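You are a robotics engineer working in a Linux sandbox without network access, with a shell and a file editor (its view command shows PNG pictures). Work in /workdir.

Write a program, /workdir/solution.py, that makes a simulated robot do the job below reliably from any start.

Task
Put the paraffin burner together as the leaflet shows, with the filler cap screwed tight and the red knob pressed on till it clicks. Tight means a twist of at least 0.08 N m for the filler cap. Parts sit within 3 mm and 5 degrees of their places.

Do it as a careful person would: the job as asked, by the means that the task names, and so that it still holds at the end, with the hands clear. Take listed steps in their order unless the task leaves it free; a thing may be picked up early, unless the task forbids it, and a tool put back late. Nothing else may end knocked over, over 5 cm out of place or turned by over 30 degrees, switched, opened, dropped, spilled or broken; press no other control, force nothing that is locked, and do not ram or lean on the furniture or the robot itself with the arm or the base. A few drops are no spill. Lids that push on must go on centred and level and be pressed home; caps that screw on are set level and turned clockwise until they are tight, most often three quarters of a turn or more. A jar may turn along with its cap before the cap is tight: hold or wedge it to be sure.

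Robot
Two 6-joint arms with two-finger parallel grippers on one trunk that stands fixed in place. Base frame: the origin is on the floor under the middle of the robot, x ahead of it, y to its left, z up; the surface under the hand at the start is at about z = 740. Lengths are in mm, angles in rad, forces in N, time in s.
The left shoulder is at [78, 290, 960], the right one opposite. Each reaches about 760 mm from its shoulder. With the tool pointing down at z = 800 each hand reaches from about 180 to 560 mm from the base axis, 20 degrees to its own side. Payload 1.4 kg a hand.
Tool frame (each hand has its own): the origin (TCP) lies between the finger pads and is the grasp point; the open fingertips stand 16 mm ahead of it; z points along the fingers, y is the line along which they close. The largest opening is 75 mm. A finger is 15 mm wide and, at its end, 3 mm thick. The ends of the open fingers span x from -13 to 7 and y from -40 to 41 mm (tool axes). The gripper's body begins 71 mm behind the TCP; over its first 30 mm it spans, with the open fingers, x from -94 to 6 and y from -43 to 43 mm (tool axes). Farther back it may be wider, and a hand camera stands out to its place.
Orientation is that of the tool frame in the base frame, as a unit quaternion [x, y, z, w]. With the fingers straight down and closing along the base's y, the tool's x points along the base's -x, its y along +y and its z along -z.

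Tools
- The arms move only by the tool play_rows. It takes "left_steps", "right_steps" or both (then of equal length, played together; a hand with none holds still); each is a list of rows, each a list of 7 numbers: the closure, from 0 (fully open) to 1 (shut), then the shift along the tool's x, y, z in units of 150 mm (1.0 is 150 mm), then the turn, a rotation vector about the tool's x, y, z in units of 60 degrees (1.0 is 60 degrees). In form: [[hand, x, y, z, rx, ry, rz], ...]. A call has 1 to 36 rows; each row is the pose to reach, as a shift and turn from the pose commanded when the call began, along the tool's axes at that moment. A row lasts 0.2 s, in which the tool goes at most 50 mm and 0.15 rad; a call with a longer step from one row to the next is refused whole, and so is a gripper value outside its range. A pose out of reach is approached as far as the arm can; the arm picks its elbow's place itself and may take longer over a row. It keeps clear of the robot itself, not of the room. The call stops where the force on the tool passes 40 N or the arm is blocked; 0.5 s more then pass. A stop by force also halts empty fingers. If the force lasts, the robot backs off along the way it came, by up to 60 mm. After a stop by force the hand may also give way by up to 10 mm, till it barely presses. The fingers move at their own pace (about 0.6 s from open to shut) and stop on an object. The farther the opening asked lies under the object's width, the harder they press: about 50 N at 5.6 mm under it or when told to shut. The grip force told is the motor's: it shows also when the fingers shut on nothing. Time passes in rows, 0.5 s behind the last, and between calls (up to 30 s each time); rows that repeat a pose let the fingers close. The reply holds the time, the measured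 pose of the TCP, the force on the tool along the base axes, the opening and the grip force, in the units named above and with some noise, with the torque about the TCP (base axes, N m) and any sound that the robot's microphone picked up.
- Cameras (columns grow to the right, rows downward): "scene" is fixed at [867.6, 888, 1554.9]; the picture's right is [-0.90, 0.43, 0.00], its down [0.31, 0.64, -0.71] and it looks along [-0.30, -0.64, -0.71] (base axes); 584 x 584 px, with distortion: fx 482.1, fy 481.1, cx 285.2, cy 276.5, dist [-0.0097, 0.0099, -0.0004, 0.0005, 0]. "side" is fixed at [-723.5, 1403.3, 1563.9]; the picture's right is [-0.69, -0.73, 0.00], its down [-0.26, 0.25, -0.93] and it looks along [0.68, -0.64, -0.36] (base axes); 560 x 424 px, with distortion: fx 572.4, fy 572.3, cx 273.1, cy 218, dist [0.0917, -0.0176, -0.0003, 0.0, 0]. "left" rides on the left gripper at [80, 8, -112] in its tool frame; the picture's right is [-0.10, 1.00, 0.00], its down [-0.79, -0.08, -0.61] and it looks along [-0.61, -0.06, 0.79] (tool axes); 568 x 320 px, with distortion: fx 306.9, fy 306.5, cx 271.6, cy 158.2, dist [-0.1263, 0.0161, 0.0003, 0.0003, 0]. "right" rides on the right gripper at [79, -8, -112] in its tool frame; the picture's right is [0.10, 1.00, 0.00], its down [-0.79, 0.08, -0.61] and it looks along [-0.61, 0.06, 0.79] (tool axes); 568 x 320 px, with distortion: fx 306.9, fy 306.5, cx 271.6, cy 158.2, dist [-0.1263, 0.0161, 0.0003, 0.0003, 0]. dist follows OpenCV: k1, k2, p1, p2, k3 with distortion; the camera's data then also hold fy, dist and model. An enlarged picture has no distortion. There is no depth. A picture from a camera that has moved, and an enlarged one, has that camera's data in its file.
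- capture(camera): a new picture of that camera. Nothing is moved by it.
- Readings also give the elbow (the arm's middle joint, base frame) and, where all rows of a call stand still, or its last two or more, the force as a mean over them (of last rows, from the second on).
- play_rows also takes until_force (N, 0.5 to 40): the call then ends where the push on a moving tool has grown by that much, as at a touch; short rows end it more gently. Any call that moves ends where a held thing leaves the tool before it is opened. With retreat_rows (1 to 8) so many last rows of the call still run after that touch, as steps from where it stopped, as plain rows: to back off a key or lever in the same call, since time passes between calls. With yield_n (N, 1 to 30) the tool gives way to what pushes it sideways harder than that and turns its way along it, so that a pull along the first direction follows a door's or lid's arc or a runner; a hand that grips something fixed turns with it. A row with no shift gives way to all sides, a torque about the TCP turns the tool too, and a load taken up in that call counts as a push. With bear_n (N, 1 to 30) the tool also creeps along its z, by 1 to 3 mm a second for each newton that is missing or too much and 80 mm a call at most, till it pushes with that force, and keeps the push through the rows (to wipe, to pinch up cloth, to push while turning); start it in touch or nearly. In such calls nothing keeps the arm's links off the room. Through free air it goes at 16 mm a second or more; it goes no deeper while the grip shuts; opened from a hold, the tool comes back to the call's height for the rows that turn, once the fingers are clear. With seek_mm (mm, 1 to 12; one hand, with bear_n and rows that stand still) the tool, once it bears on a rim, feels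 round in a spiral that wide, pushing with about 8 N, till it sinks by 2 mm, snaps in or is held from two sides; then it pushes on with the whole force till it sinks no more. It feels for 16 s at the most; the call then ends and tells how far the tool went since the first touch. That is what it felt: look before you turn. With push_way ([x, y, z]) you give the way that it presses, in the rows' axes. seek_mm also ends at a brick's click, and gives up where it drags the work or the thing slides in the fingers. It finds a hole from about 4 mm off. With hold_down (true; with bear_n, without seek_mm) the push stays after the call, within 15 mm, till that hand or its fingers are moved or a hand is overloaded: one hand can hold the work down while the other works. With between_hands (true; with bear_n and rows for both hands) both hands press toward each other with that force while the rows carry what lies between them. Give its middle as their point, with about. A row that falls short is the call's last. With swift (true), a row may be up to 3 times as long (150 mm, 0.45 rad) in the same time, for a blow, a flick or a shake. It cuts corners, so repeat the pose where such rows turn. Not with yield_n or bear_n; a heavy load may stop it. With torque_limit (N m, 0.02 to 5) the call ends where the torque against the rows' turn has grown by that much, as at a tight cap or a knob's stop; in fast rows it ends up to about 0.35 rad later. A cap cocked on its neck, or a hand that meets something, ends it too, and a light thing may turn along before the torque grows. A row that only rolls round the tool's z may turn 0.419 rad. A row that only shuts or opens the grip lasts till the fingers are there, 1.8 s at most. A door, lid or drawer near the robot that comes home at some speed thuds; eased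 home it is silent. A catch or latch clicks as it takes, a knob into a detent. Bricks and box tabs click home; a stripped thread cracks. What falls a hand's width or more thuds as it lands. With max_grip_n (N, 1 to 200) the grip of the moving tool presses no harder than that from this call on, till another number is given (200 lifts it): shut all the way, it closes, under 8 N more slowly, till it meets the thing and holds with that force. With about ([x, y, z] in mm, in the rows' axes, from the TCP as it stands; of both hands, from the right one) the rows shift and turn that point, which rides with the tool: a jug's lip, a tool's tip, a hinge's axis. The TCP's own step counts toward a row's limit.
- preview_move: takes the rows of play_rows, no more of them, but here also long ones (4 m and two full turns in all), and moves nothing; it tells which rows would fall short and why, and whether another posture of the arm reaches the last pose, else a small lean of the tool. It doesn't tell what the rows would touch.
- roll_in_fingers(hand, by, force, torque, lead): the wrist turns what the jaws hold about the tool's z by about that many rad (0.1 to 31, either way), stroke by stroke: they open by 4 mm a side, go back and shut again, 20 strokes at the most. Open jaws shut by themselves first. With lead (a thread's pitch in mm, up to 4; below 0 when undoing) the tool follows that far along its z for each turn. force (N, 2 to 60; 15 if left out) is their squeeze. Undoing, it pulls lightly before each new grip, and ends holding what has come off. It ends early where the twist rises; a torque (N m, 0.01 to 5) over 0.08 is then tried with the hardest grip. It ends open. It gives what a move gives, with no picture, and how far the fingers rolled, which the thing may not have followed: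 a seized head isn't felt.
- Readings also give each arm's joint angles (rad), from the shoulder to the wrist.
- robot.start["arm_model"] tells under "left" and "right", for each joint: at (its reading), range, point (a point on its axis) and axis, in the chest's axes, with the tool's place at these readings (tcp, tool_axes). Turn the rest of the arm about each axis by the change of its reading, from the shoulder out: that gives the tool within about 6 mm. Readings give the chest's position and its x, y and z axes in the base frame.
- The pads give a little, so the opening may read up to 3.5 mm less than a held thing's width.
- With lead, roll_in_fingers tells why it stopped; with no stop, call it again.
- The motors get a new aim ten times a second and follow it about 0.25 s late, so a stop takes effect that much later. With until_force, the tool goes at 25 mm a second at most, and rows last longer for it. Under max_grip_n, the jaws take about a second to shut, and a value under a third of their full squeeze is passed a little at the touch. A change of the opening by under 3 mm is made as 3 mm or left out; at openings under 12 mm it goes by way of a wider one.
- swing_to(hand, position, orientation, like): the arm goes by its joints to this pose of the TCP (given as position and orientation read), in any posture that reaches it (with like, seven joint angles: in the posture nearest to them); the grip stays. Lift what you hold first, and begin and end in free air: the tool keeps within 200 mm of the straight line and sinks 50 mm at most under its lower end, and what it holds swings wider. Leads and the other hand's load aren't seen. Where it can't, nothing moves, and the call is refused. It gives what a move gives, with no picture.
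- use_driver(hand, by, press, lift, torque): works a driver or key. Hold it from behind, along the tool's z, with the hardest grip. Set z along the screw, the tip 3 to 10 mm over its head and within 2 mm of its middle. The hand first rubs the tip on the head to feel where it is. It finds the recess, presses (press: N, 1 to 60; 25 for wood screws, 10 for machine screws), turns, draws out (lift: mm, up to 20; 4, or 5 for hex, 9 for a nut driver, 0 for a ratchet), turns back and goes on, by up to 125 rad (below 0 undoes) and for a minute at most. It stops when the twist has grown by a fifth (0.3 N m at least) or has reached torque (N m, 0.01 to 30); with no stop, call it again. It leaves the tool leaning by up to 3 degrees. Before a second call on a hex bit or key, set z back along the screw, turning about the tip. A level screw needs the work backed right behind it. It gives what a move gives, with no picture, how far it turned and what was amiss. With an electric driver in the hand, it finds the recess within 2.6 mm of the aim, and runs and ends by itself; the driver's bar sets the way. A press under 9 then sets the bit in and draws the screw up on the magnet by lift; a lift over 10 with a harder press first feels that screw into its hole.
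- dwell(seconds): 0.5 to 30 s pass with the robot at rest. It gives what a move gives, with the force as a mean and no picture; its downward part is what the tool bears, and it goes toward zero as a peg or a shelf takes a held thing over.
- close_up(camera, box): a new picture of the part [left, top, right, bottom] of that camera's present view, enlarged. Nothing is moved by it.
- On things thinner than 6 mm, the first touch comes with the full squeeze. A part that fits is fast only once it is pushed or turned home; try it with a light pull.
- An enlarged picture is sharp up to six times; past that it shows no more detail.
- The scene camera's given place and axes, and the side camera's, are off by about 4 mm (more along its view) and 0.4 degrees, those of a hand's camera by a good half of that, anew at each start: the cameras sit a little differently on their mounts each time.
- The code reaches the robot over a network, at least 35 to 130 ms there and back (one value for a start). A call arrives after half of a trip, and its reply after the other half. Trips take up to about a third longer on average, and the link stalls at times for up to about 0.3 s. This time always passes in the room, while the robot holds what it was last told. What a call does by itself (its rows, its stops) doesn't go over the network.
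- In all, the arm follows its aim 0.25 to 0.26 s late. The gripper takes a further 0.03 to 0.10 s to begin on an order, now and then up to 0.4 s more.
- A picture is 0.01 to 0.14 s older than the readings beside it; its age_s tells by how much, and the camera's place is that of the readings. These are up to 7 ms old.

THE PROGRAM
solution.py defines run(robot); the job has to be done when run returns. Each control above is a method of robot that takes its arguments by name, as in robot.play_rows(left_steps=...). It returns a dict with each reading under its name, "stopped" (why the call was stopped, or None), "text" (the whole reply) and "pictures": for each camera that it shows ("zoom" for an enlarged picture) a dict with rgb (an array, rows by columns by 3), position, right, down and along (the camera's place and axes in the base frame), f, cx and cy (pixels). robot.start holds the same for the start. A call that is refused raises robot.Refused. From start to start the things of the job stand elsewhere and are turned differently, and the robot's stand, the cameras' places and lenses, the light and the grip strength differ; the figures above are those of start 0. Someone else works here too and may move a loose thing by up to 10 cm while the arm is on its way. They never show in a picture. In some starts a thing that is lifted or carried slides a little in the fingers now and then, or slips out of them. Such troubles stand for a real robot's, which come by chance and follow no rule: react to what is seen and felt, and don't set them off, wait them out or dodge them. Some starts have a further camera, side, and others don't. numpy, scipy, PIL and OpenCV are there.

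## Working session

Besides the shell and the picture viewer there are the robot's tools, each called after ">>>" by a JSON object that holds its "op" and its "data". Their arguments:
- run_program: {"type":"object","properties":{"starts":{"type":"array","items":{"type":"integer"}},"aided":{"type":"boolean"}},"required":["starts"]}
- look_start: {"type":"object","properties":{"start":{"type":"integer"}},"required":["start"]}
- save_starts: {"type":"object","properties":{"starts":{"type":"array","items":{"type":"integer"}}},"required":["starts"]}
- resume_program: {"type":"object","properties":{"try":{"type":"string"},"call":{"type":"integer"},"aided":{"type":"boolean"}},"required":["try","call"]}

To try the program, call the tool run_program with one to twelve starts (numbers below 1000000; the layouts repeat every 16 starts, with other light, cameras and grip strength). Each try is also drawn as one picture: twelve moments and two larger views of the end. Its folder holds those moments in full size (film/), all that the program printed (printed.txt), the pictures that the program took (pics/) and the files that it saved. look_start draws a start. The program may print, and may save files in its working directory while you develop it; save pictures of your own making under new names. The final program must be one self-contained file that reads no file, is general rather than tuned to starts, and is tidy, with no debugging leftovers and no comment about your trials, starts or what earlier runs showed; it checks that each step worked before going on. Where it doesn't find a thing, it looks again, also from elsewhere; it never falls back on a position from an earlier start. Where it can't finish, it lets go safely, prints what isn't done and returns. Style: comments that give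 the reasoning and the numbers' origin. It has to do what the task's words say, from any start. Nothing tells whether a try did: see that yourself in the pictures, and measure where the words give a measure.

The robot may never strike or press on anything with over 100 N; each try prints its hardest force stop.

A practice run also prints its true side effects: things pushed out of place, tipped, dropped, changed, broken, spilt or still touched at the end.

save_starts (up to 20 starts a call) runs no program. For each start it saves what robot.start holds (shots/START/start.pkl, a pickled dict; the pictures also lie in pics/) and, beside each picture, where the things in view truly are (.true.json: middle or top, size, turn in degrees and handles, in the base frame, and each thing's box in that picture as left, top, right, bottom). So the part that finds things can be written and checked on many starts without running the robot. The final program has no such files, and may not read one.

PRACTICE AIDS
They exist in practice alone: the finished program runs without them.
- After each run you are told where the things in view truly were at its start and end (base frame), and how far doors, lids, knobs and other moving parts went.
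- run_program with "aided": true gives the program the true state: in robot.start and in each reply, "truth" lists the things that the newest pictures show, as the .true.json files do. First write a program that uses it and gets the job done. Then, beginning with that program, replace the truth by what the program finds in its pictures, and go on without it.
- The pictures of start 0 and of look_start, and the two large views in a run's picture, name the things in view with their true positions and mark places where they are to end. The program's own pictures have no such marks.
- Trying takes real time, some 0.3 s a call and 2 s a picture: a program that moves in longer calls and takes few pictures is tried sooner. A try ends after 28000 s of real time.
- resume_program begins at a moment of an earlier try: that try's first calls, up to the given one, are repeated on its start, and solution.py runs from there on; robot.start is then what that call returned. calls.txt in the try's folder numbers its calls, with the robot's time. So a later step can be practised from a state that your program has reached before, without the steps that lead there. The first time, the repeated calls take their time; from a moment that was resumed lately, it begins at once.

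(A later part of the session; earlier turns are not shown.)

```bash
cd /workdir && cat src/a_kin.py src/b_vis.py src/c_parts.py
```

```text
import copy
import functools

import cv2
import numpy as np
from scipy.sparse.csgraph import dijkstra
from scipy.spatial import ConvexHull
from scipy.spatial.distance import cdist
from scipy.spatial.transform import Rotation

TABLE = 740.0
UP = np.array([0.0, 0.0, 1.0])


class Trouble(Exception):
    """A step didn't work out; the text says why. A part is given up when the weights of its troubles pass 10."""
    weight = 1


class DeadEnd(Trouble):
    """Trying again is not likely to help."""
    weight = 4


# ---------------------------------------------------------------- geometry

def unit(v):
    v = np.asarray(v, float)
    return v / np.linalg.norm(v, axis=-1, keepdims=True)


def rot(v):
    return cv2.Rodrigues(np.asarray(v, float).reshape(3, 1))[0]


def rotvec(R):
    return Rotation.from_matrix(R).as_rotvec()


def pose(p=(0, 0, 0), R=None):
    T = np.eye(4)
    T[:3, 3] = p
    if R is not None:
        T[:3, :3] = R
    return T


def inv(T):
    return pose(-T[:3, :3].T @ T[:3, 3], T[:3, :3].T)


def apply(T, points):
    return np.asarray(points, float) @ T[:3, :3].T + T[:3, 3]


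def yawed(angle):
    return rot([0, 0, angle])


def heading_of(v):
    return np.arctan2(v[1], v[0])


def wrap(angle, period=2 * np.pi):
    return (angle + period / 2) % period - period / 2


def tool_axes(heading, pitch):
    """Fingers closing level, leaning out by pitch toward heading; the camera is on the near side."""
    return yawed(heading) @ rot([0, np.pi - pitch, 0])


def pitch_of(T):
    return np.arctan2(-T[2, 0], -T[2, 2])


def facing(T):
    """The heading that a tool leans toward."""
    return heading_of(T[:, 1]) - np.pi / 2


def raised(T, height):
    return pose(UP * height) @ T


def lean_of(T):
    """How far a thing has fallen over about its own y; 0 if it stands, or would come to stand when let go of."""
    lean = np.arctan2(-T[2, 0], T[2, 2])
    return lean * (abs(lean) > 0.6)


def level(T):
    return pose(T[:3, 3], yawed(facing(T)) @ rot([0, lean_of(T), 0]))


def about(point, R):
    return pose(point - R @ point, R)


# Link lengths, from robot.start["arm_model"] turned back to zero readings.
SHOULDER_Z, SHOULDER_OUT = 960.0, 20.0
UPPER_ARM, FOREARM, FOREARM_BEND = 264.0, np.hypot(245.0, 60.0), np.arctan2(60.0, 245.0)
WRIST_LINK, HAND_LENGTH, HAND_OFFSET = 74.0, 166.3, 44.0
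LIMITS = np.array([[-2.583, 3.019], [-1.536, 2.059], [0.035, 3.054], [-1.536, 1.536], [0.035, 3.107], [-2.059, 2.059]])


class Chain:
    """Kinematics of one arm; side is +1 for the left and -1 for the right."""

    def __init__(self, side):
        self.side = side
        self.base = np.array([60.0, 300.0 * side, SHOULDER_Z])
        self.flange = np.array([[1.0, 0, 0], [0, 0, -side], [0, side, 0]])

    def frames(self, q):
        """Tool pose, and a point and the axis of each joint."""
        s = self.side
        steps = [((0, 0, 0), (0, 0, -s)), ((SHOULDER_OUT, 0, 0), (0, 1, 0)), ((0, 0, UPPER_ARM), (0, 1, 0)),
                 ((-60.0, 0, 245.0), (0, 1, 0)), ((0, 0, WRIST_LINK), (-s, 0, 0)), ((0, 0, 0), (0, 1, 0))]
        p, R, points, axes = self.base, np.eye(3), [], []
        for (offset, axis), angle in zip(steps, q):
            p = p + R @ offset
            points.append(p)
            axes.append(R @ axis)
            R = R @ rot(np.multiply(axis, angle))
        R = R @ self.flange
        return pose(p + R @ [HAND_OFFSET, 0, HAND_LENGTH], R), np.array(points), np.array(axes)

    def tool(self, q):
        return self.frames(q)[0]

    def skeleton(self, q):
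        """Tool pose, and the places of shoulder, elbow, both wrist joints and the motor that stands out from the second."""
        T, points, axes = self.frames(q)
        return T, [*points[1:5], points[4] + 68 * self.side * axes[4]]

    def joints(self, T):
        """Elbow-up joint angles for a tool pose, or None when the arm is too short."""
        s, R = self.side, T[:3, :3]
        w = T[:3, 3] - R @ [HAND_OFFSET, 0, HAND_LENGTH] - self.base
        heading = heading_of(w)
        R = yawed(-heading) @ R
        q5 = np.arccos(np.clip(-s * R[1, 2], -1, 1))
        lean = np.arctan2(R[0, 2], R[2, 2]) % (2 * np.pi)
        rest = rot([s * q5, 0, 0]) @ rot([0, -lean, 0]) @ R @ self.flange.T
        out = np.hypot(w[0], w[1]) - SHOULDER_OUT - WRIST_LINK * np.sin(lean)
        up = w[2] - WRIST_LINK * np.cos(lean)
        c = (out ** 2 + up ** 2 - UPPER_ARM ** 2 - FOREARM ** 2) / (2 * UPPER_ARM * FOREARM)
        if abs(c) > 1:
            return None
        bend = np.arccos(c)
        q2 = np.arctan2(out, up) - np.arctan2(FOREARM * np.sin(bend), UPPER_ARM + FOREARM * c)
        q3 = bend + FOREARM_BEND
        return np.array([-s * heading, q2, q3, wrap(lean - q2 - q3), q5, np.arctan2(rest[0, 2], rest[0, 0])])


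# ---------------------------------------------------------------- shapes

class Shape:
    """A rigid set of turned bodies and blocks, with just enough to predict its edges and to keep clear of it."""

    def __init__(self, rings=(), circles=(), walls=(), lines=(), solids=()):
        self.rings = np.reshape(rings, (-1, 6))       # x, y, inner r, outer r, z0, z1: what hides things
        self.circles = np.reshape(circles, (-1, 4))   # x, y, z, r: creases that show as edges
        self.walls = np.reshape(walls, (-1, 5))       # x, y, r, z0, z1: cylinders that show an outline
        self.lines = np.reshape(lines, (-1, 6))       # both ends of a straight crease
        self.solids = np.reshape(solids, (-1, 7))     # middle, half sides and rounding of upright boxes

    def __add__(self, other):
        return Shape(*(np.vstack(pair) for pair in zip(vars(self).values(), vars(other).values())))

    def at(self, x=0.0, y=0.0, z=0.0):
        return Shape(self.rings + [x, y, 0, 0, z, z], self.circles + [x, y, z, 0],
                     self.walls + [x, y, 0, z, z], self.lines + [x, y, z, x, y, z], self.solids + [x, y, z, 0, 0, 0, 0])

    def boxes(self):
        """The corners of a box round each solid."""
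        signs = np.array([(x, y, z) for x in (-1, 1) for y in (-1, 1) for z in (-1, 1)])
        return self.solids[:, None, :3] + signs * (self.solids[:, 3:6] + self.solids[:, 6:] * [1, 1, 0])[:, None]

    def distance(self, points):
        """From each point to the nearest solid; negative inside."""
        d = np.abs(points[:, None] - self.solids[:, :3]) - self.solids[:, 3:6]
        out = np.hypot(np.maximum(d[..., 0], 0), np.maximum(d[..., 1], 0)) - self.solids[:, 6]
        inside = np.minimum(np.maximum(out, d[..., 2]), 0)
        return (np.hypot(np.maximum(out, 0), np.maximum(d[..., 2], 0)) + inside).min(1)

    def hides(self, points, eye, shrink=0.25):
        """Which points lie behind one of the rings, seen from eye."""
        if not len(self.rings):
            return np.zeros(len(points), bool)
        x, y, inner, outer, z0, z1 = self.rings.T[:, :, None]
        d = eye - points
        dz = np.where(np.abs(d[:, 2]) < 1e-6, 1e-6, d[:, 2])
        ta, tb = (z0 + shrink - points[:, 2]) / dz, (z1 - shrink - points[:, 2]) / dz
        t0, t1 = np.maximum(np.minimum(ta, tb), 0), np.minimum(np.maximum(ta, tb), 1)
        px, py = points[:, 0] - x, points[:, 1] - y

        def radius(t):
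            return np.hypot(px + t * d[:, 0], py + t * d[:, 1])
        nearest = np.clip(-(px * d[:, 0] + py * d[:, 1]) / (d[:, 0] ** 2 + d[:, 1] ** 2 + 1e-9), t0, t1)
        farthest = np.maximum(radius(t0), radius(t1))
        return ((t1 > t0) & (radius(nearest) < outer - shrink) & (farthest > inner + shrink)).any(0)

    def samples(self, eye, spacing):
        """Points along all edges, as seen from eye, and their tangents."""
        out = []
        for x, y, z, r in self.circles:
            n = int(np.clip(6.3 * r / spacing, 12, 120))
            a = (np.arange(n) + 0.5) * 2 * np.pi / n
            c, s = np.cos(a), np.sin(a)
            out.append((np.c_[x + r * c, y + r * s, np.full(n, z)], np.c_[-s, c, 0 * a]))
        straight = list(self.lines)
        for x, y, r, z0, z1 in self.walls:
            toward, half = np.arctan2(eye[1] - y, eye[0] - x), np.arccos(min(r / np.hypot(eye[0] - x, eye[1] - y), 1))
            for a in (toward - half, toward + half):
                straight.append([x + r * np.cos(a), y + r * np.sin(a), z0, x + r * np.cos(a), y + r * np.sin(a), z1])
        for line in np.reshape(straight, (-1, 2, 3)):
            n = int(np.linalg.norm(line[1] - line[0]) / spacing) + 1
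            t = (np.arange(n)[:, None] + 0.5) / n
            out.append((line[0] + t * (line[1] - line[0]), np.tile(unit(line[1] - line[0]), (n, 1))))
        return np.vstack([p for p, _ in out]), np.vstack([t for _, t in out])


def turned(levels, creases):
    """A turned body from its levels (z, bore radius, outer radius), foot first, and its creases (z, r)."""
    rings, walls, solids = [], [], []
    for (z0, in0, out0), (z1, in1, out1) in zip(levels, levels[1:]):
        if z1 > z0:
            n = 1 if (in0, out0) == (in1, out1) else int(np.ceil((z1 - z0) / 2))
            for k in range(n):
                t = np.array([k, k + 1]) / n
                bore = max(in0 + t * (in1 - in0))
                rings.append([0, 0, bore or -1, min(out0 + t * (out1 - out0)), *(z0 + t * (z1 - z0))])
            if out0 == out1 and z1 - z0 > 3:
                walls.append([0, 0, out0, z0 + 0.5, z1 - 0.5])
            solids.append([0, 0, (z0 + z1) / 2, 0, 0, (z1 - z0) / 2, max(out0, out1)])
    return Shape(rings, [(0, 0, z, r) for z, r in creases], walls, solids=solids)


def block(low, high):
    return Shape(solids=np.r_[np.add(low, high) / 2, np.subtract(high, low) / 2, 0])


# ---------------------------------------------------------------- pictures

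class View:
    """One picture with its camera; T is the camera's pose in the frame that things are sought in."""

    def __init__(self, picture, frame=np.eye(4)):
        axes = np.c_[picture["right"], picture["down"], picture["along"]]
        self.T = inv(frame) @ pose(picture["position"], Rotation.from_matrix(axes).as_matrix())
        self.f = np.array([picture["f"], picture.get("fy", picture["f"])])
        self.c = np.array([picture["cx"], picture["cy"]])
        self.rgb = np.ascontiguousarray(picture["rgb"])
        if "dist" in picture:
            K = np.array([[self.f[0], 0, self.c[0]], [0, self.f[1], self.c[1]], [0, 0, 1]])
            self.rgb = cv2.undistort(self.rgb, K, np.asarray(picture["dist"], float))
        self.size = np.array(self.rgb.shape[1::-1])
        self.free = np.ones(self.rgb.shape[:2], np.uint8)
        self.hiders = {}
        self.cache = {}

    def project(self, points):
        """Pixels and depths of points given in the frame."""
        p = (np.asarray(points, float) - self.T[:3, 3]) @ self.T[:3, :3]
        return p[..., :2] / np.maximum(p[..., 2:], 1.0) * self.f + self.c, p[..., 2]

    def ray(self, uv):
        xy = (np.asarray(uv, float) - self.c) / self.f
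        return unit(np.concatenate([xy, np.ones_like(xy[..., :1])], -1)) @ self.T[:3, :3].T

    def at_height(self, uv, z):
        d = self.ray(uv)
        return self.T[:3, 3] + d * ((z - self.T[2, 3]) / d[..., 2:])

    def sees(self, uv, border=2):
        ok = ((uv >= border) & (uv <= self.size - 1 - border)).all(-1)
        ij = np.clip(np.round(uv).astype(int), 0, self.size - 1)
        return ok & (self.free[ij[..., 1], ij[..., 0]] > 0)

    def shows(self, point, beyond=0.0):
        """Whether a point is in the picture, or less than so many mm beyond its sides."""
        uv, depth = self.project(point)
        return depth > 60 and (np.abs(uv - self.size / 2) < self.size / 2 + beyond * self.f / depth).all()

    def unhidden(self, points):
        """Which points no known thing stands in front of."""
        keep = np.ones(len(points), bool)
        for thing, P in self.hiders.items():
            keep[keep] = ~thing.shape.hides(apply(inv(P), points[keep]), apply(inv(P), self.T[:3, 3]), -1.0)
        return keep

    def colours(self, points):
        """Logarithms of the colours at those points that show."""
        uv, depth = self.project(points)
        keep = self.sees(uv) & (depth > 20)
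        if keep.any():
            keep[keep] = self.unhidden(points[keep])
        return np.log(self.rgb[tuple(uv[keep].round().astype(int).T[::-1])] + 10.0)

    def mask(self, corners, grow=0.0):
        """Leave out the part of the picture that a convex body covers, and grow mm more."""
        ahead = self.project(corners)[1] - 25
        cuts = [a + (b - a) * s / (s - t) for a, s in zip(corners, ahead) for b, t in zip(corners, ahead) if s > 0 > t]
        if ahead.max() > 0:
            uv, depth = self.project(np.vstack([corners[ahead > 0]] + cuts))
            hull = cv2.convexHull(uv.astype(np.int32))
            cv2.fillConvexPoly(self.free, hull, 0)
            cv2.polylines(self.free, [hull], True, 0, int(np.clip(2 * grow * self.f[0] / depth.mean(), 1, 200)))

    def blank(self):
        """Leave out all known things, also where they are the background."""
        for thing, P in self.hiders.items():
            self.mask(thing.outline(P) if thing.round else apply(P, thing.corners), 5.0)
        self.hiders = {}

    def green(self):
        """The same view with only what is green in it: green is about 1.6 times red on the tank, 0.9 on the table."""
        view, image = copy.copy(self), np.log(cv2.GaussianBlur(self.rgb, (0, 0), 1.0) + 10.0)
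        view.rgb, view.cache = 200 * np.clip((image[..., 1] - image[..., 0] - 0.1) / 0.15, 0, 1)[..., None] * np.ones(3), {}
        return view

    def slopes(self, shrink, blur):
        """Colour gradients at a reduced size, in units of the faintest step that stands out from the grain.

        They are taken of the logarithm, so that dim and bright light give the same contrast.
        """
        w, h = self.size // shrink
        image = np.log(self.rgb[:h * shrink, :w * shrink].astype(np.float32) + 30)
        image = cv2.GaussianBlur(cv2.resize(image, (w, h), interpolation=cv2.INTER_AREA), (0, 0), blur)
        gx, gy = (cv2.Sobel(image, cv2.CV_32F, *d, scale=max(blur, 0.8) * 2.5 / 8) for d in ((1, 0), (0, 1)))
        faint = float(np.clip(3.5 * np.percentile(np.linalg.norm(gx[::3, ::3], axis=2), 30), 0.025, 0.06))
        return gx / faint, gy / faint

    def edge_maps(self, shrink):
        """Edge strength in eight directions, less what clutter gives in any direction; ninth, where the view is free.

        They are kept in hundredths, as bytes, since a search needs those of many pictures.
        """
        if shrink not in self.cache:
            gx, gy = self.slopes(shrink, 0.4)
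            free = cv2.resize(self.free, gx.shape[1::-1], interpolation=cv2.INTER_NEAREST)
            slope = [np.linalg.norm(gx * np.cos(a) + gy * np.sin(a), axis=2) for a in np.arange(8, dtype=np.float32) * np.pi / 8]
            maps = [cv2.GaussianBlur(clarity(slope[k] / 1.5, slope[k - 4] / 1.5), (0, 0), 0.6) for k in range(8)]
< truncated 8 characters >    clutter = cv2.GaussianBlur(np.mean(maps, 0), (0, 0), 2.5)
            maps = np.round(100 * np.array([(m - clutter) * free for m in maps] + [free])).astype(np.int8)
            self.cache[shrink] = np.pad(maps, ((0, 0), (1, 1), (1, 1)))
        return self.cache[shrink]

    def edges(self, shape, T, spacing, beyond=False):
        """A shape's edge points that show (or lie beyond the picture): in its frame, in pixels, and their normals."""
        eye = apply(inv(T), self.T[:3, 3])
        points, tangents = shape.samples(eye, spacing)
        uv, depth = self.project(apply(T, points))
        keep = (self.sees(uv) | beyond) & (depth > 20)
        keep[keep] = ~shape.hides(points[keep], eye)
        keep[keep] = self.unhidden(apply(T, points[keep]))
        points, uv = points[keep], uv[keep]
        along = self.project(apply(T, points + 0.1 * tangents[keep]))[0] - uv
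        return points, uv, unit(along[:, ::-1] * [1, -1] + 1e-12)


def clarity(across, along):
    """0 to 1: how clearly there is an edge in the expected direction, from the slopes across and along it."""
    step = np.maximum(across - 1.5 * along, 0)
    return step ** 2 / (step ** 2 + 1)


def find_edges(view, uv, normal, reach):
    """Offset of the nearest clear edge along each normal, within reach pixels, and its weight."""
    blur = 1.0 if reach < 5 else 1.5 if reach < 12 else 2.5
    step = blur / 2
    offsets = np.arange(-int(reach / step) - 1, int(reach / step) + 2) * step
    grid = uv[:, None] + offsets[None, :, None] * normal[:, None]
    # The mean of three places along the edge has less grain.
    beside = 2 * blur * normal[:, None, ::-1] * [1, -1]
    gx, gy = (np.mean([cv2.remap(g, (grid + k * beside).astype(np.float32), None, cv2.INTER_CUBIC) for k in (-1, 0, 1)], 0)
              for g in view.slopes(1, blur))
    nx, ny = normal.T[:, :, None, None]
    across, along = np.linalg.norm(gx * nx + gy * ny, axis=2) * view.sees(grid, 1), np.linalg.norm(gx * ny - gy * nx, axis=2)
    left, mid, right = across[:, :-2], across[:, 1:-1], across[:, 2:]
    weight = clarity(mid, along[:, 1:-1]) * ((mid >= left) & (mid > right) & (left * right > 0))
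    best = np.argmax(weight * np.exp(-2 * (offsets[1:-1] / reach) ** 2), 1)
    left, mid, right, weight = (a[np.arange(len(uv)), best] for a in (left, mid, right, weight))
    peak = np.clip(0.5 * (left - right) / np.minimum(left - 2 * mid + right, -1e-9), -1, 1)
    return offsets[1:-1][best] + step * peak, weight


def moved(T, twist):
    """T after a shift and a turn, both along its own axes."""
    return T @ pose(twist[:3], rot(twist[3:]))


def twist_between(A, B):
    D = inv(A) @ B
    return np.r_[D[:3, 3], rotvec(D[:3, :3])]


def spread(shift, tilt, spin, pivot=(0, 0, 0), axes=np.eye(3)):
    """Covariance of a pose from its doubts along these axes of its frame: in mm at the pivot, in degrees about x, y and z."""
    lever = np.kron(np.eye(2), axes)
    lever[:3, 3:] = np.cross(np.eye(3), pivot) @ axes
    doubts = np.r_[np.broadcast_to(shift, 3), np.radians(np.r_[np.broadcast_to(tilt, 2), spin])]
    return (lever * doubts ** 2) @ lever.T


class Fit:
    def __init__(self, T, support=0.0, count=0, cov=None):
        self.T, self.support, self.count, self.cov = T, support, count, cov


def refine(views, shape, T, expected, cov, reaches=(1.5, 1.0, 0.6, 0.6), spacing=2.0):
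    """Pull the shape's edges onto the picture's, within a shrinking reach (mm); expected and cov are the prior."""
    prior = np.linalg.inv(cov)
    for reach in reaches:
        found = []
        for view in views:
            points, uv, normal = view.edges(shape, T, spacing)
            if len(points):
                depth = view.project(apply(T, points))[1]
                pixels = max(reach * view.f[0] / np.median(depth), 2.0)
                offset, weight = find_edges(view, uv, normal, pixels)
                found.append((view, points, uv + offset[:, None] * normal, normal, weight, pixels))
        if not found:
            return Fit(T)
        for _ in range(3):
            H, g, hits = prior.copy(), prior @ twist_between(T, expected), []
            for view, points, target, normal, weight, pixels in found:
                uv, depth = view.project(apply(T, points))
                miss = ((target - uv) * normal).sum(1)
                n = normal * view.f / depth[:, None]
                pull = np.c_[n, -(n * (uv - view.c) / view.f).sum(1)] @ view.T[:3, :3].T @ T[:3, :3]
                J = np.c_[pull, np.cross(points, pull)]
                hits.append(weight / (1 + (miss / (0.4 * pixels)) ** 2) ** 2)
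                w = hits[-1] / pixels ** 2
                H += J.T @ (J * w[:, None])
                g += J.T @ (w * miss)
            T = moved(T, np.linalg.solve(H, g))
    hits = np.concatenate(hits)
    return Fit(T, float(hits.mean()), len(hits), np.linalg.inv(H))


def scan(views, shape, T, shifts, grain):
    """For each shift of T, how well the shape's edges lie on those of the pictures, to within about grain mm."""
    total, seen, count = np.zeros(len(shifts)), np.zeros(len(shifts)), 1
    for view in views:
        points, _, normal = view.edges(shape, T, 3 * grain, beyond=True)
        if len(points):
            keep = np.linspace(0, len(points) - 1, min(len(points), 300)).astype(int)
            p = apply(inv(view.T) @ T, points[keep]).astype(np.float32)
            shrink = max(1, int(round(grain * view.f[0] / np.median(p[:, 2]))))
            maps = view.edge_maps(shrink)
            x, y, z = p.T[:, None] + (shifts @ view.T[:3, :3]).astype(np.float32).T[:, :, None]
            u, v = (np.clip((a / np.maximum(z, 1) * float(f) + float(c + 0.5)) / shrink + 1, 0, n - 1).astype(np.int32)
                    for a, f, c, n in zip((x, y), view.f, view.c, maps.shape[:0:-1]))
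            direction = np.round(heading_of(normal[keep].T) * 8 / np.pi).astype(int) % 8
            total += maps[direction, v, u].sum(1)
            seen += maps[8, v, u].sum(1)
            count = max(count, len(keep))
    return total / (seen + 100 * count)    # as if one more view had shown nothing: that tells against what is barely seen


def lattice(reach, grain):
    """Points grain apart in an ellipsoid with these half axes."""
    reach = np.broadcast_to(reach, 3)
    axes = [np.arange(-int(r / grain), int(r / grain) + 1) * grain for r in reach]
    points = np.stack(np.meshgrid(*axes), -1).reshape(-1, 3)
    return points[np.linalg.norm(points / np.maximum(reach, 1e-6), axis=1) < 1.15]


def peaks(scores, points, apart, count):
    """Indices of the best scores whose points are apart from each other."""
    found, scores = [], scores.copy()
    while len(found) < count and scores.max() > 0:
        found.append(np.argmax(scores))
        scores[np.linalg.norm(points - points[found[-1]], axis=1) < apart] = 0
    return found


def locate(views, shape, T, reach, cov, variants=(np.eye(4),), grain=0.8, tries=3, axes=np.eye(3)):
    """The best fit of a shape within reach mm (along these axes of its frame) of T, or of one of these variants of T."""
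    shifts, found = lattice(reach, grain) @ (T[:3, :3] @ axes).T, []
    for V in variants:
        scores = scan(views, shape, T @ V, shifts, grain)
        found += [(scores[k], pose(shifts[k]) @ T @ V) for k in peaks(scores, shifts, 3 * grain, tries)]
    found.sort(key=lambda guess: -guess[0])
    reaches = [r for r in (6.0, 4.0, 2.5) if r <= 2 * grain] + [1.5, 1.0, 0.6, 0.6]
    fits = [refine(views, shape, G, T, cov, reaches) for _, G in found[:tries]]
    return max(fits, key=lambda fit: fit.support, default=Fit(T))


def tint(views, shape, T, floor):
    """A shape's colour against that of the table round it, as logarithms: brightness, red and blue less green."""
    circle = np.c_[np.cos(np.arange(16) * np.pi / 8), np.sin(np.arange(16) * np.pi / 8), np.zeros(16)]
    core = apply(T, np.vstack([[x, y, z] + circle * (max(inner, 0) + outer) / 2 for x, y, inner, outer, z0, z1 in shape.rings
                               for z in np.linspace(z0, z1, int((z1 - z0) * outer / 150) + 3)[1:-1]]))
    middle = core.mean(0)
    table = [*middle[:2], floor] + circle * (1.5 * np.linalg.norm(core - middle, axis=1).max() + 15)
    pairs = [(view.colours(core), view.colours(table)) for view in views if view.shows(middle, 60)]
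    colours = [np.median(own, 0) - np.median(ground, 0) for own, ground in pairs if len(own) > len(core) / 3 and len(ground) > 3]
    red, green, blue = np.median(colours, 0) if colours else np.full(3, np.nan)
    return np.array([(red + green + blue) / 3, red - green, blue - green])


def gleam(view, T):
    """How much a lying leg stands out as a bar, by its shine and its shadow: 0.6 or more. A mere edge gives about 0."""
    across = unit(np.cross(T[:3, 2], view.T[:3, 3] - T[:3, 3]))
    lines = [view.colours(apply(T, np.outer(range(10, 120, 5), UP)) + aside * across) for aside in (-20, *range(-9, 10), 20)]
    profile = [np.median(line.mean(1)) for line in lines] if min(map(len, lines)) > 4 else [0.0]
    return np.ptp(profile) - abs(profile[0] - profile[-1])


def sweep(views, shape, centre, reach, grain, variants=(np.eye(4),)):
    """Poses that suit a shape on the level of centre and within reach mm of it, each after its score.

    A shape looks much the same anywhere in a tile of 30 grains, so its edges are worked out once for each tile.
    """
    shifts = np.stack(np.meshgrid(*[np.arange(-15, 16) * grain] * 2, [0]), -1).reshape(-1, 3)
    found = []
    for tile in centre + lattice([reach + 10, reach + 10, 0], 30 * grain):
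        near = [view for view in views if view.shows(tile + 20 * UP, 23 * grain)]
        for V in variants if near else ():
            scores = scan(near, shape, pose(tile) @ V, shifts, grain)
            found += [(scores[k], pose(tile + shifts[k]) @ V) for k in peaks(scores, shifts, 7 * grain, 2)]
    return found


def best_apart(found, apart, count, middle=(0, 0, 0)):
    """The best of some scored poses whose middles are apart from each other."""
    scores, places = np.array([0.0] + [s for s, _ in found]), np.array([np.zeros(3)] + [apply(T, middle) for _, T in found])
    return [found[k - 1] for k in peaks(scores, places, apart, count)]


# ---------------------------------------------------------------- the burner
# All sizes were measured in enlarged pictures; z counts from each thing's foot.

def around(radius, degrees):
    return radius * np.array([np.cos(np.radians(degrees)), np.sin(np.radians(degrees))])


def tube(bore, radius, height):
    return turned([(0, bore, radius), (height, bore, radius)], [(0, bore), (0, radius), (height - 0.3, radius), (height, bore)])


def button(bore, radius, height, chamfer):
    return turned([(0, bore, radius), (12, bore, radius), (12, 0, radius), (height - chamfer, 0, radius), (height, 0, radius - chamfer)],
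                  [(0, bore), (0, radius), (height - chamfer, radius), (height, radius - chamfer)])


def slab(x0, x1, y, z0, z1, degrees=0):
    """The top and upright edges of a block that spans x0 to x1 and -y to y, turned about z."""
    corners = apply(pose(R=yawed(np.radians(degrees))), [(x0, -y, z1), (x1, -y, z1), (x1, y, z1), (x0, y, z1)])
    return Shape(lines=[np.r_[a, b] for a, b in zip(corners, np.roll(corners, 1, 0))]
                 + [np.r_[a, a[:2], z0] for a in corners])


SOCKETS = [around(74.0, a) for a in (60, 180, 300)]
NECK, SPINDLE = around(62.0, 240), around(62.0, 0)
FINS = (0, 120, 240)
TANK_BODY = turned([(4, 0, 89.4), (44.8, 0, 89.4), (55, 0, 85.9)], [(44.8, 89.4), (55, 85.9)])
WICK_TUBE = turned([(55, 0, 15.1), (94, 0, 15.1), (95, 0, 11.3), (100.9, 0, 11.3), (103, 0, 9.6)],
                   [(55, 15.1), (93.8, 15.1), (100.9, 11.3), (103, 7.6)])
SOCKET = turned([(55, 6.8, 10.9), (77.4, 6.8, 10.9), (78.9, 8.1, 10.9)], [(55, 10.9), (78.9, 10.9), (77.4, 6.8)])
FILLER_NECK = turned([(55, 0, 12), (67.3, 0, 12), (69, 0, 10.3)], [(55, 12), (67.3, 12), (69.1, 8.8)]).at(*NECK)
KNOB_SPINDLE = turned([(55, 0, 8), (61, 0, 8), (61, 0, 3), (72.3, 0, 3)], [(55, 8), (61, 8), (71.8, 3)]).at(*SPINDLE)
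TANK = sum((SOCKET.at(*s) for s in SOCKETS), TANK_BODY + WICK_TUBE + FILLER_NECK + KNOB_SPINDLE)

# For a first, rough search: what is round, with the soft edge at the foot.
TANK_ROUGH = TANK_BODY + WICK_TUBE + Shape(circles=(0, 0, 3, 89.4))

KNOB, CAP = button(3.3, 12.9, 19.0, 2.0), button(13.3, 15.8, 18.2, 1.5)
WICK = turned([(0, 16.6, 19), (1.2, 15.4, 19), (44, 15.4, 19)],
              [(0, 16.6), (1.2, 15.4), (0, 19), (22, 19), (43.8, 19), (43.8, 15.4)])
COLLAR = turned([(0, 19.5, 29.8), (22, 19.5, 29.8), (22, 19.5, 26.4), (27, 19.5, 26.4), (28, 19.5, 25.4),
                 (28, 19.5, 22.1), (35, 19.5, 22.1), (36, 19.5, 21.1)],
                [(0, 19.5), (0, 29.8), (22, 29.8), (22, 26.4), (27, 26.4), (28, 22.1), (35, 22.1), (36.2, 19.5)])
NARROW, WIDE, JACKET = tube(12.5, 14.7, 66.0), tube(23.4, 25.4, 80.4), tube(27.6, 29.8, 80.0)
SPREADER = turned([(0, 0, 9), (2, 0, 11.3), (10, 0, 11.3), (10, 0, 20), (12.1, 0, 20), (13, 0, 19), (13, 0, 7),
                   (26.5, 0, 7), (28, 0, 5.5)], [(10, 20), (12.1, 20), (13, 7), (26.5, 7)])
LEG = turned([(0, 0, 6.4), (125, 0, 6.4), (125, 0, 3.4), (135, 0, 3.4), (138, 0, 1.6)],
             [(0.5, 6.4), (125, 6.4), (125, 3.4), (137.5, 1.6)])
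STAND_RINGS = sum((turned([(0, a, b), (5.1, a, b)], [(0, a), (0, b), (5.1, a), (5.1, b)]) for a, b in ((45.9, 63.8), (84, 93.7))),
                  Shape())
STAND = sum([turned([(0, 3.7, 11.4), (6.2, 3.7, 11.4)], [(6.2, 3.7), (6.2, 11.4)]).at(*s) for s in SOCKETS]
            + [slab(36.7, 93.1, 2.7, 5.1, 24.7, a) for a in FINS]
            + [Shape(solids=(*around(r, a), 15, 0, 0, 10, 2.7)) for a in FINS for r in (39, 52, 65, 78, 91)], STAND_RINGS)
SLOTS = [np.array([x, 0, 10.0]) for x in (-50, 0, 50)]      # where the legs stand in their holder
HOLDER = (slab(-78, 78, 28, 0, 32) + Shape(lines=slab(-78, 78, 28, 0, 0).lines[:4]) + block((-78, -28, 0), (78, 28, 32))
          + Shape(rings=[(x, 0, -1, 28, 0, 32) for x in (-50, -25, 0, 25, 50)]))

# The leans (degrees) at which a fallen part can come to rest, from its outline. The tubes are alike at both ends.
RESTS = {KNOB: (90, 180), CAP: (90, 180), WICK: (90, 180), COLLAR: (90, 122, 180), SPREADER: (42, 132, 180),
         NARROW: (90,), WIDE: (90,), JACKET: (90,), LEG: (90,)}

# The leaflet leans back by 30 degrees on its prop.
PAGE = np.array([(-210, -96, 1), (210, -96, 1), (210, 57, 265), (-210, 57, 265)], float)
LEAFLET = sum((block((-210, -96 + 0.58 * z, 0), (210, 96, z + 15)) for z in range(0, 265, 15)),
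              Shape(lines=np.c_[PAGE, np.roll(PAGE, 1, 0)]))
# In the base frame: the plate that the arms stand on, their feet and the pole between them.
TRUNK = block((-85, -432, 805), (165, 432, 860)) + Shape(solids=[(60, 300, 910, 0, 0, 50, 56), (60, -300, 910, 0, 0, 50, 56),
                                                                 (0, 0, 1200, 0, 0, 400, 25)])
```

```bash
cd /workdir && cat src/d_cal.py src/e_arm.py
```

```text
# ---------------------------------------------------------------- calibration

class Calibration:
    """What the readings don't know, by least squares over sightings of the tank from the hands.

    Unknowns: sixteen errors of each arm (see Arm.posture, footing and mount), the table's z, and x, y and turn of the
    tank for each place where it has stood.
    """
    PLAY = np.radians([0.16, 0.04, 0.04, 0.06, 0.06, 0.06])      # the gears' play, new at every pose
    # The task's figures: some mm and 2 to 6 degrees at the hand (mostly the wrist's), 0.2 degrees at the camera.
    ARM_DOUBT = np.r_[np.radians([0.8] * 3 + [3.0] * 3), [12] * 3, 0.012, np.radians([0.4] * 3 + [0.25] * 3)]
    SURPRISE = 30.0       # a cost that six degrees of freedom all but never reach by chance

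    def __init__(self):
        self.x = np.r_[np.zeros(32), TABLE]
        self.sightings, self.places, self.cost = [], [], 0.0      # places: which one each sighting shows; -1 if false

    @property
    def table(self):
        return self.x[32]

    def tank(self, place=None, x=None):
        x = self.x if x is None else x
        at = 33 + 3 * (max(self.places) if place is None else place)
        return pose(x[[at, at + 1, 32]], yawed(x[at + 2]))

    def count(self, arm):
        return sum(s[0] is arm and place >= 0 for s, place in zip(self.sightings, self.places))

    def linearise(self):
        """For each sighting: the tank's pose by it, how that changes with the arms' errors, and its weight."""
        out = []
        for arm, readings, seen, cov in self.sightings:
            P, J = arm.camera(readings) @ seen, np.zeros((6, 32))
            J[:, arm.slots] = np.transpose([twist_between(P, arm.camera(readings, step) @ seen) / step.max()
                                            for step in np.diag(self.ARM_DOUBT / 20)])
            play = J[:, arm.slots][:, :6] * self.PLAY
            out.append((P, J, np.linalg.inv(play @ play.T + cov / 4 + spread(0.5, 0.05, 0.05))))
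        return out

    def solve(self, linear, places):
        """Cost and unknowns if the sightings show these places."""
        x = np.r_[self.x[:33], np.zeros(3 * max(places) + 3)]
        expected = np.r_[np.zeros(32), TABLE, np.zeros(len(x) - 33)]
        prior = np.r_[self.ARM_DOUBT, self.ARM_DOUBT, 3.0, np.full(len(x) - 33, 1e6)] ** -2.0
        used = [(*terms, place) for terms, place in zip(linear, places) if place >= 0]
        for P, _, _, place in used:
            x[33 + 3 * place:36 + 3 * place] = P[0, 3], P[1, 3], heading_of(P[:, 0])
        H, g, cost = np.diag(prior), prior * (expected - x), prior @ (expected - x) ** 2
        for P, by_arms, W, place in used:
            miss, J = twist_between(P, self.tank(place, x)), np.c_[by_arms, np.zeros((6, len(x) - 32))]
            J[:3, [33 + 3 * place, 34 + 3 * place, 32]], J[3:, 35 + 3 * place] = -P[:3, :3].T, -P[2, :3]
            H, g, cost = H + J.T @ W @ J, g + J.T @ W @ miss, cost + miss @ W @ miss
        step = np.linalg.solve(H, g)
        return cost - step @ g + self.SURPRISE * (0.6 * max(places) + places.count(-1)), x + step

    def update(self, arm, seen, cov):
        """Take in the tank's pose in the frame of an arm's camera; False if it can't be right."""
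        self.sightings.append((arm, arm.readings, seen, cov))
        linear, places = self.linearise(), self.places + [max(self.places + [0])]
        if self.solve(linear, places)[0] > self.cost + 0.5 * self.SURPRISE:
            # The tank may have been moved before one of the last sightings, or one of them may be false.
            choices = [places]
            for k in range(len(places))[-8:]:
                choices.append(places[:k] + [max(places[:k] + [-1]) + 1] * (len(places) - k))
                choices.append(places[:k] + [-1] + places[k + 1:])
            places = min((c for c in choices if max(c) >= 0), key=lambda choice: self.solve(linear, choice)[0])
        self.places, self.x = places, self.solve(linear, places)[1]
        self.cost, self.x = self.solve(self.linearise(), places)
        return places[-1] >= 0


# ---------------------------------------------------------------- the arms

# A finger's cross sections (z, far x, near x, thickness) in the tool's frame, as pictures of it show them.
FINGER = np.array([(16, -3, 5, 3), (0, -13, 6, 5), (-20, -27, 6, 13), (-45, -55, 6, 25), (-57, -70, 6, 27)])
OPEN = 75.0
# The edges of the open fingers that the hand's own camera sees, from their tips back.
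JAWS = Shape(lines=[np.r_[a, b] * [1, side, 1, 1, side, 1] for side in (1, -1) for edge in (
    [(-10.8, 37.5, 8), (-25, 37.5, -12), (-32.6, 37.5, -25)], [(6.4, 38, 14.5), (6.4, 39.5, 14.5)],
    [(7.4, 40.2, 13), (7.4, 41.3, 0), (7.4, 45.2, -15), (7.4, 51.2, -30), (7.4, 61, -54)]) for a, b in zip(edge, edge[1:])])
STRAIGHT = FOREARM_BEND + 0.16    # the elbow's angle at which, for all one knows, it may be read as straight
BENT = 0.95       # with the elbow straighter than this (rad) the hand's scatter and the calibration's errors grow
STIFFNESS = np.array([80.0, 80, 80, 10, 10, 10])      # N m per rad: the joints' give against the force readings


def hand_hulls(width):
    """Corners of the convex pieces of fingers, body, wrist and camera, in the tool's frame."""
    sections = np.vstack([FINGER, (-71, -94, 6, 29)])
    hulls = [[(x, side * (width / 2 + y), z) for z, x0, x1, t in sections[k:k + 2] for x in (x0, x1) for y in (0, t)]
             for side in (1, -1) for k in range(len(FINGER))]
    rest = block((-94, -66, -90), (6, 66, -68)) + block((-80, -36, -205), (-8, 36, -90)) + block((-8, -27, -140), (107, 27, -102))
    return np.vstack([hulls, rest.boxes()])


def hand_balls(width):
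    """Balls (x, y, z, radius) in the tool's frame that cover fingers, body, wrist and camera."""
    balls = []
    for z in (15, 8, 0, -9, -18, -27, -36, -45, -57):
        x0, x1, t = (np.interp(-z, -FINGER[:, 0], FINGER[:, k]) for k in (1, 2, 3))
        for side in (1, -1):
            balls += [(x, side * (width / 2 + 1), z, 1) for x in np.linspace(x0 + 1, x1 - 1, int((x1 - x0) / 12) + 2)]
            balls += [(x, side * (width / 2 + y * t - 1), z, 1) for x, y in ((x1 - 1, 1), ((x0 + x1) / 2, 0.7))]
    span = max(43, width / 2 + 27) - 8
    balls += [(x, y, -65, 8) for x in np.linspace(-86, -2, 7) for y in np.linspace(-span, span, 7)]
    balls += [(x, y, -88, 14) for x in (-80, -44, -8) for y in (-29, 0, 29)]
    balls += [(-HAND_OFFSET, 0, z, 36) for z in (-110, -140, -170)] + [(-80, 0, -110, 20)]
    balls += [(x, 0, -124, 14) for x in (0, 22, 44, 66)] + [(88, y, -121, 19) for y in (-8, 8)]
    return np.array(balls, float)


def zoom_box(lens, camera, points, border):
    """The box, in a camera's own pixels, that holds the points; six times is the most that shows more detail."""
    p = apply(inv(camera), points)
    depth = np.maximum(p[:, 2:], 30)
    xy = np.clip(p[:, :2] / depth, -1.3, 1.3)
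    r2 = (xy ** 2).sum(1, keepdims=True)
    uv = xy * (1 + lens["dist"][0] * r2 + lens["dist"][1] * r2 ** 2) * lens["f"] + [lens["cx"], lens["cy"]]
    size = np.array(lens["rgb"].shape[1::-1], float)
    low = np.clip((uv - border * lens["f"] / depth).min(0), 0, size)
    high = np.clip((uv + border * lens["f"] / depth).max(0), 0, size)
    half = size / 2 * np.clip(((high - low) / size).max(), 1 / 6, 1)
    centre = np.clip((low + high) / 2, half, size - half)
    return np.r_[centre - half, centre + half].tolist()


class Arm:
    """One arm, addressed in calibrated poses of the TCP. q stands for true joint angles, readings for the motors' own."""

    def __init__(self, robot, name, calibration):
        self.robot, self.name, self.calibration = robot, name, calibration
        self.chain = Chain(1 if name == "left" else -1)
        self.slots = slice(0, 16) if name == "left" else slice(16, 32)
        self.clicked = False
        self.read(robot.start)
        # The camera sits up to 7 mm from its given place; the open fingers in its picture show where.
        self.lens = robot.start["pictures"][name]
        view = View(self.lens)
        self.given_mount = view.T = inv(self.chain.tool(self.readings)) @ view.T
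        self.seat = inv(locate([view], JAWS, np.eye(4), 12, spread(5, 0.01, 0.01)).T) @ view.T
        self.command = self.chain.tool(self.readings)     # rows count from the commanded pose, so it is kept track of
        self.in_step, self.stop = False, None
        self.opening, self.trim = OPEN, np.zeros(6)       # trim: what the joints gave to the load when last settled
        self.load, self.hold = None, np.eye(4)            # the thing in the fingers and its pose in the tool's frame

    def read(self, reply):
        # The position is given more finely than the joint angles are.
        angles = np.delete(reply[self.name + "_joint angles"], 2)
        finer = self.chain.joints(pose(reply[self.name + "_position"], self.chain.tool(angles)[:3, :3]))
        self.readings = angles if finer is None or np.abs(finer - angles).max() > 0.005 else finer
        self.width = reply[self.name + "_width"]
        self.force = np.array(reply[self.name + "_contact_force"])
        self.reply, self.clicked = reply, self.clicked or "snap" in reply["text"] or "click" in reply["text"]

    def errors(self, change=0.0):
        return self.calibration.x[self.slots] + change

    def posture(self, readings, change=0.0):
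        """The true joint angles: each has its offset, and together they shift the hand, by about 0.125 rad each at most."""
        errors, (T, points, axes) = self.errors(change), self.chain.frames(readings)
        shift = np.linalg.solve(np.c_[np.cross(axes, T[:3, 3] - points), axes].T, np.r_[errors[6:9], 0, 0, 0])
        return readings + errors[:6] + shift / max(np.abs(shift).max() / (0.125 + errors[9]), 1)

    def footing(self, change=0.0):
        """The slight tilt of the whole arm about its base."""
        return about(self.chain.base, rot(self.errors(change)[10:13]))

    def mount(self, change=0.0):
        """The camera's pose in the tool's frame; the fingers don't show a turn about themselves."""
        return pose(R=rot(self.errors(change)[13:])) @ self.seat

    def camera(self, readings, change=0.0):
        return self.footing(change) @ self.chain.tool(self.posture(readings, change)) @ self.mount(change)

    @property
    def q(self):
        return self.posture(self.readings)

    @property
    def T(self):
        return self.footing() @ self.chain.tool(self.q)

    @property
    def lag(self):
        return self.chain.joints(self.command) - self.readings

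    def joints(self, T):
        q = self.chain.joints(inv(self.footing()) @ T)
        if q is None or q[2] < STRAIGHT:
            raise Trouble("the %s hand can't reach %s" % (self.name, T[:3, 3].round()))
        return q

    def readings_at(self, q, rounds=4):
        readings = q
        for _ in range(rounds):
            readings = readings + q - self.posture(readings)
        return readings

    def margin(self, T):
        """Least distance (rad) to a joint's stop, as it is and as it is read, or to the straight elbow; negative out of reach."""
        q = self.chain.joints(inv(self.footing()) @ T)
        if q is None:
            return -1.0
        both = np.array([q, self.readings_at(q, 1)])
        return min((both - LIMITS[:, 0]).min(), (LIMITS[:, 1] - both).min(), (q[2] - STRAIGHT) / 2)

    def bearing(self, point):
        return heading_of(point[:2] - self.chain.base[:2])

    def balls(self, qs, local):
        """For each posture, the balls that ride with the tool and those of forearm and wrist, in the base frame."""
        out, footing = [], self.footing()
        for q in qs:
            T, (_, elbow, wrist, hand, motor) = self.chain.skeleton(q)
            points = np.vstack([apply(T, local[:, :3]), motor, elbow, (elbow + wrist) / 2, (elbow + 3 * wrist) / 4, wrist, hand])
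            out.append(np.c_[apply(footing, points), np.r_[local[:, 3], 40, 60, 60, 55, 50, 45]])
        return np.array(out)

    def body(self, width=None):
        """Balls round the hand and what it carries, in the tool's frame."""
        balls = hand_balls(self.width if width is None else width)
        return np.vstack([balls, self.load.balls(self.hold)]) if self.load else balls

    def bulk(self, q):
        """A few large balls round this arm, for the other one to keep clear of."""
        local = [(0, 0, 0, 45), (-15, 30, -45, 45), (-15, -30, -45, 45), (-60, 25, -70, 50), (-60, -25, -70, 50),
                 (-44, 0, -140, 45), (25, 0, -122, 30), (85, 0, -121, 30)]
        if self.load:
            local.append((*apply(self.hold, self.load.middle), self.load.size))
        balls = self.balls([q], np.array(local, float))[0]
        return np.vstack([balls, np.linspace([*self.chain.base, 60], balls[-5], 4, endpoint=False)])

    def play(self, commands, **options):
        """Run through commanded poses; tells whether the last one was got to."""
        closure = float(np.clip(1 - self.opening / OPEN, 0, 1))
        for first in range(0, len(commands), 36):
            batch = commands[first:first + 36]
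            rows = [[closure] + (twist_between(self.command, T) / np.repeat([150, np.pi / 3], 3)).tolist() for T in batch]
            self.read(self.robot.play_rows(**{self.name + "_steps": rows}, **options))
            self.command = batch[-1]
            self.stop = self.reply["stopped"] or ("out of reach" if "out of reach" in self.reply["text"] else None)
            if self.stop:
                self.command, self.in_step = self.chain.tool(self.q), False
                return False
        return True

    def steps(self, qs, stride, lag=0.0):
        """Commands along straight lines through postures, cut into rows of at most stride mm and 0.12 rad."""
        rows, A = [], self.command
        for q in qs:
            B = self.chain.tool(self.readings_at(q) + lag)
            d, w = B[:3, 3] - A[:3, 3], rotvec(A[:3, :3].T @ B[:3, :3])
            n = int(max(np.linalg.norm(d) / stride, np.linalg.norm(w) / 0.12)) + 1
            rows += [pose(A[:3, 3] + d * k / n, A[:3, :3] @ rot(w * k / n)) for k in range(1, n + 1)]
            A = B
        return rows

    def go(self, *poses, stride=12.0, lag=0.0):
        """Go through poses in straight lines; load and friction leave the joints behind, which lag can make up for."""
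        return self.play(self.steps([self.joints(T) for T in poses], stride, lag))

    def settle(self, T, within):
        """Bring the tool to T, till the foot of its load (or the TCP) reads within so many mm of its place.

        Each joint sticks within 0.004 to 0.008 rad of its command. A dying sway about the foot frees them all, and they
        come to rest in the middle of that band. Each try still scatters by half a mm, so the trim is the mean of all.
        """
        foot, lags = self.hold[:3, 3] if self.load else np.zeros(3), [self.trim]
        F = pose(apply(T, foot), yawed(self.bearing(T[:3, 3])))
        sway = [F @ pose(R=rot(around(0.02 * (1 - k / 12), 90 * k) @ [[1, 0, 0], [0, 0.6, 1]])) @ inv(F) @ T for k in range(13)]
        while len(lags) < 6 and self.go(*sway, lag=self.trim):
            lags.append(self.lag)
            self.trim, miss = np.mean(lags, 0), apply(self.T, foot) - apply(T, foot)
            say('      settle', miss, 'lag', self.lag * 1000)
            if np.hypot(*miss[:2]) < within and abs(miss[2]) < 1.5 + within:
                return

    def approach(self, T):
        """Come to rest near T, and learn the trim there."""
        self.trim = self.lag * bool(self.load)
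        self.settle(T, np.inf)
        self.trim = self.lag

    def yielding(self, force):
        """How far the joints' commands must lie beyond them to press down with this force (N)."""
        T, points, axes = self.chain.frames(self.q)
        return -force * np.cross(axes, T[:3, 3] - points)[:, 2] / 1000 / STIFFNESS

    def sync(self):
        """Name the present pose outright, in free air: after a stop the robot's command isn't known."""
        for _ in range(0 if self.in_step else 4):
            T = self.chain.tool(self.readings)
            try:
                self.read(self.robot.swing_to(hand=self.name, position=T[:3, 3].tolist(), like=np.insert(self.readings, 2, 0).tolist(),
                                              orientation=Rotation.from_matrix(T[:3, :3]).as_quat().tolist()))
            except self.robot.Refused:      # right at the limit of how near it may come to itself
                self.go(pose(10 * (UP + unit(T[:3, 3] - self.chain.base))) @ self.T)
            else:
                self.command, self.in_step = T, True
                return

    def fingers(self, opening, **options):
        self.opening = opening
        self.play([self.command] * 3, **options)

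    def picture(self, points=None, border=8.0):
        """A view in the calibrated frame, enlarged to these points and border mm around them."""
        if points is None:
            view = View(self.robot.capture(camera=self.name)["pictures"][self.name])
        else:
            box = zoom_box(self.lens, self.camera(self.readings), points, border)
            view = View(self.robot.close_up(camera=self.name, box=box)["pictures"]["zoom"])
        readings = self.chain.joints(view.T @ inv(self.given_mount))
        self.readings = self.readings if readings is None else readings
        view.T, view.arm, view.readings = self.camera(self.readings), self, self.readings
        return view
```

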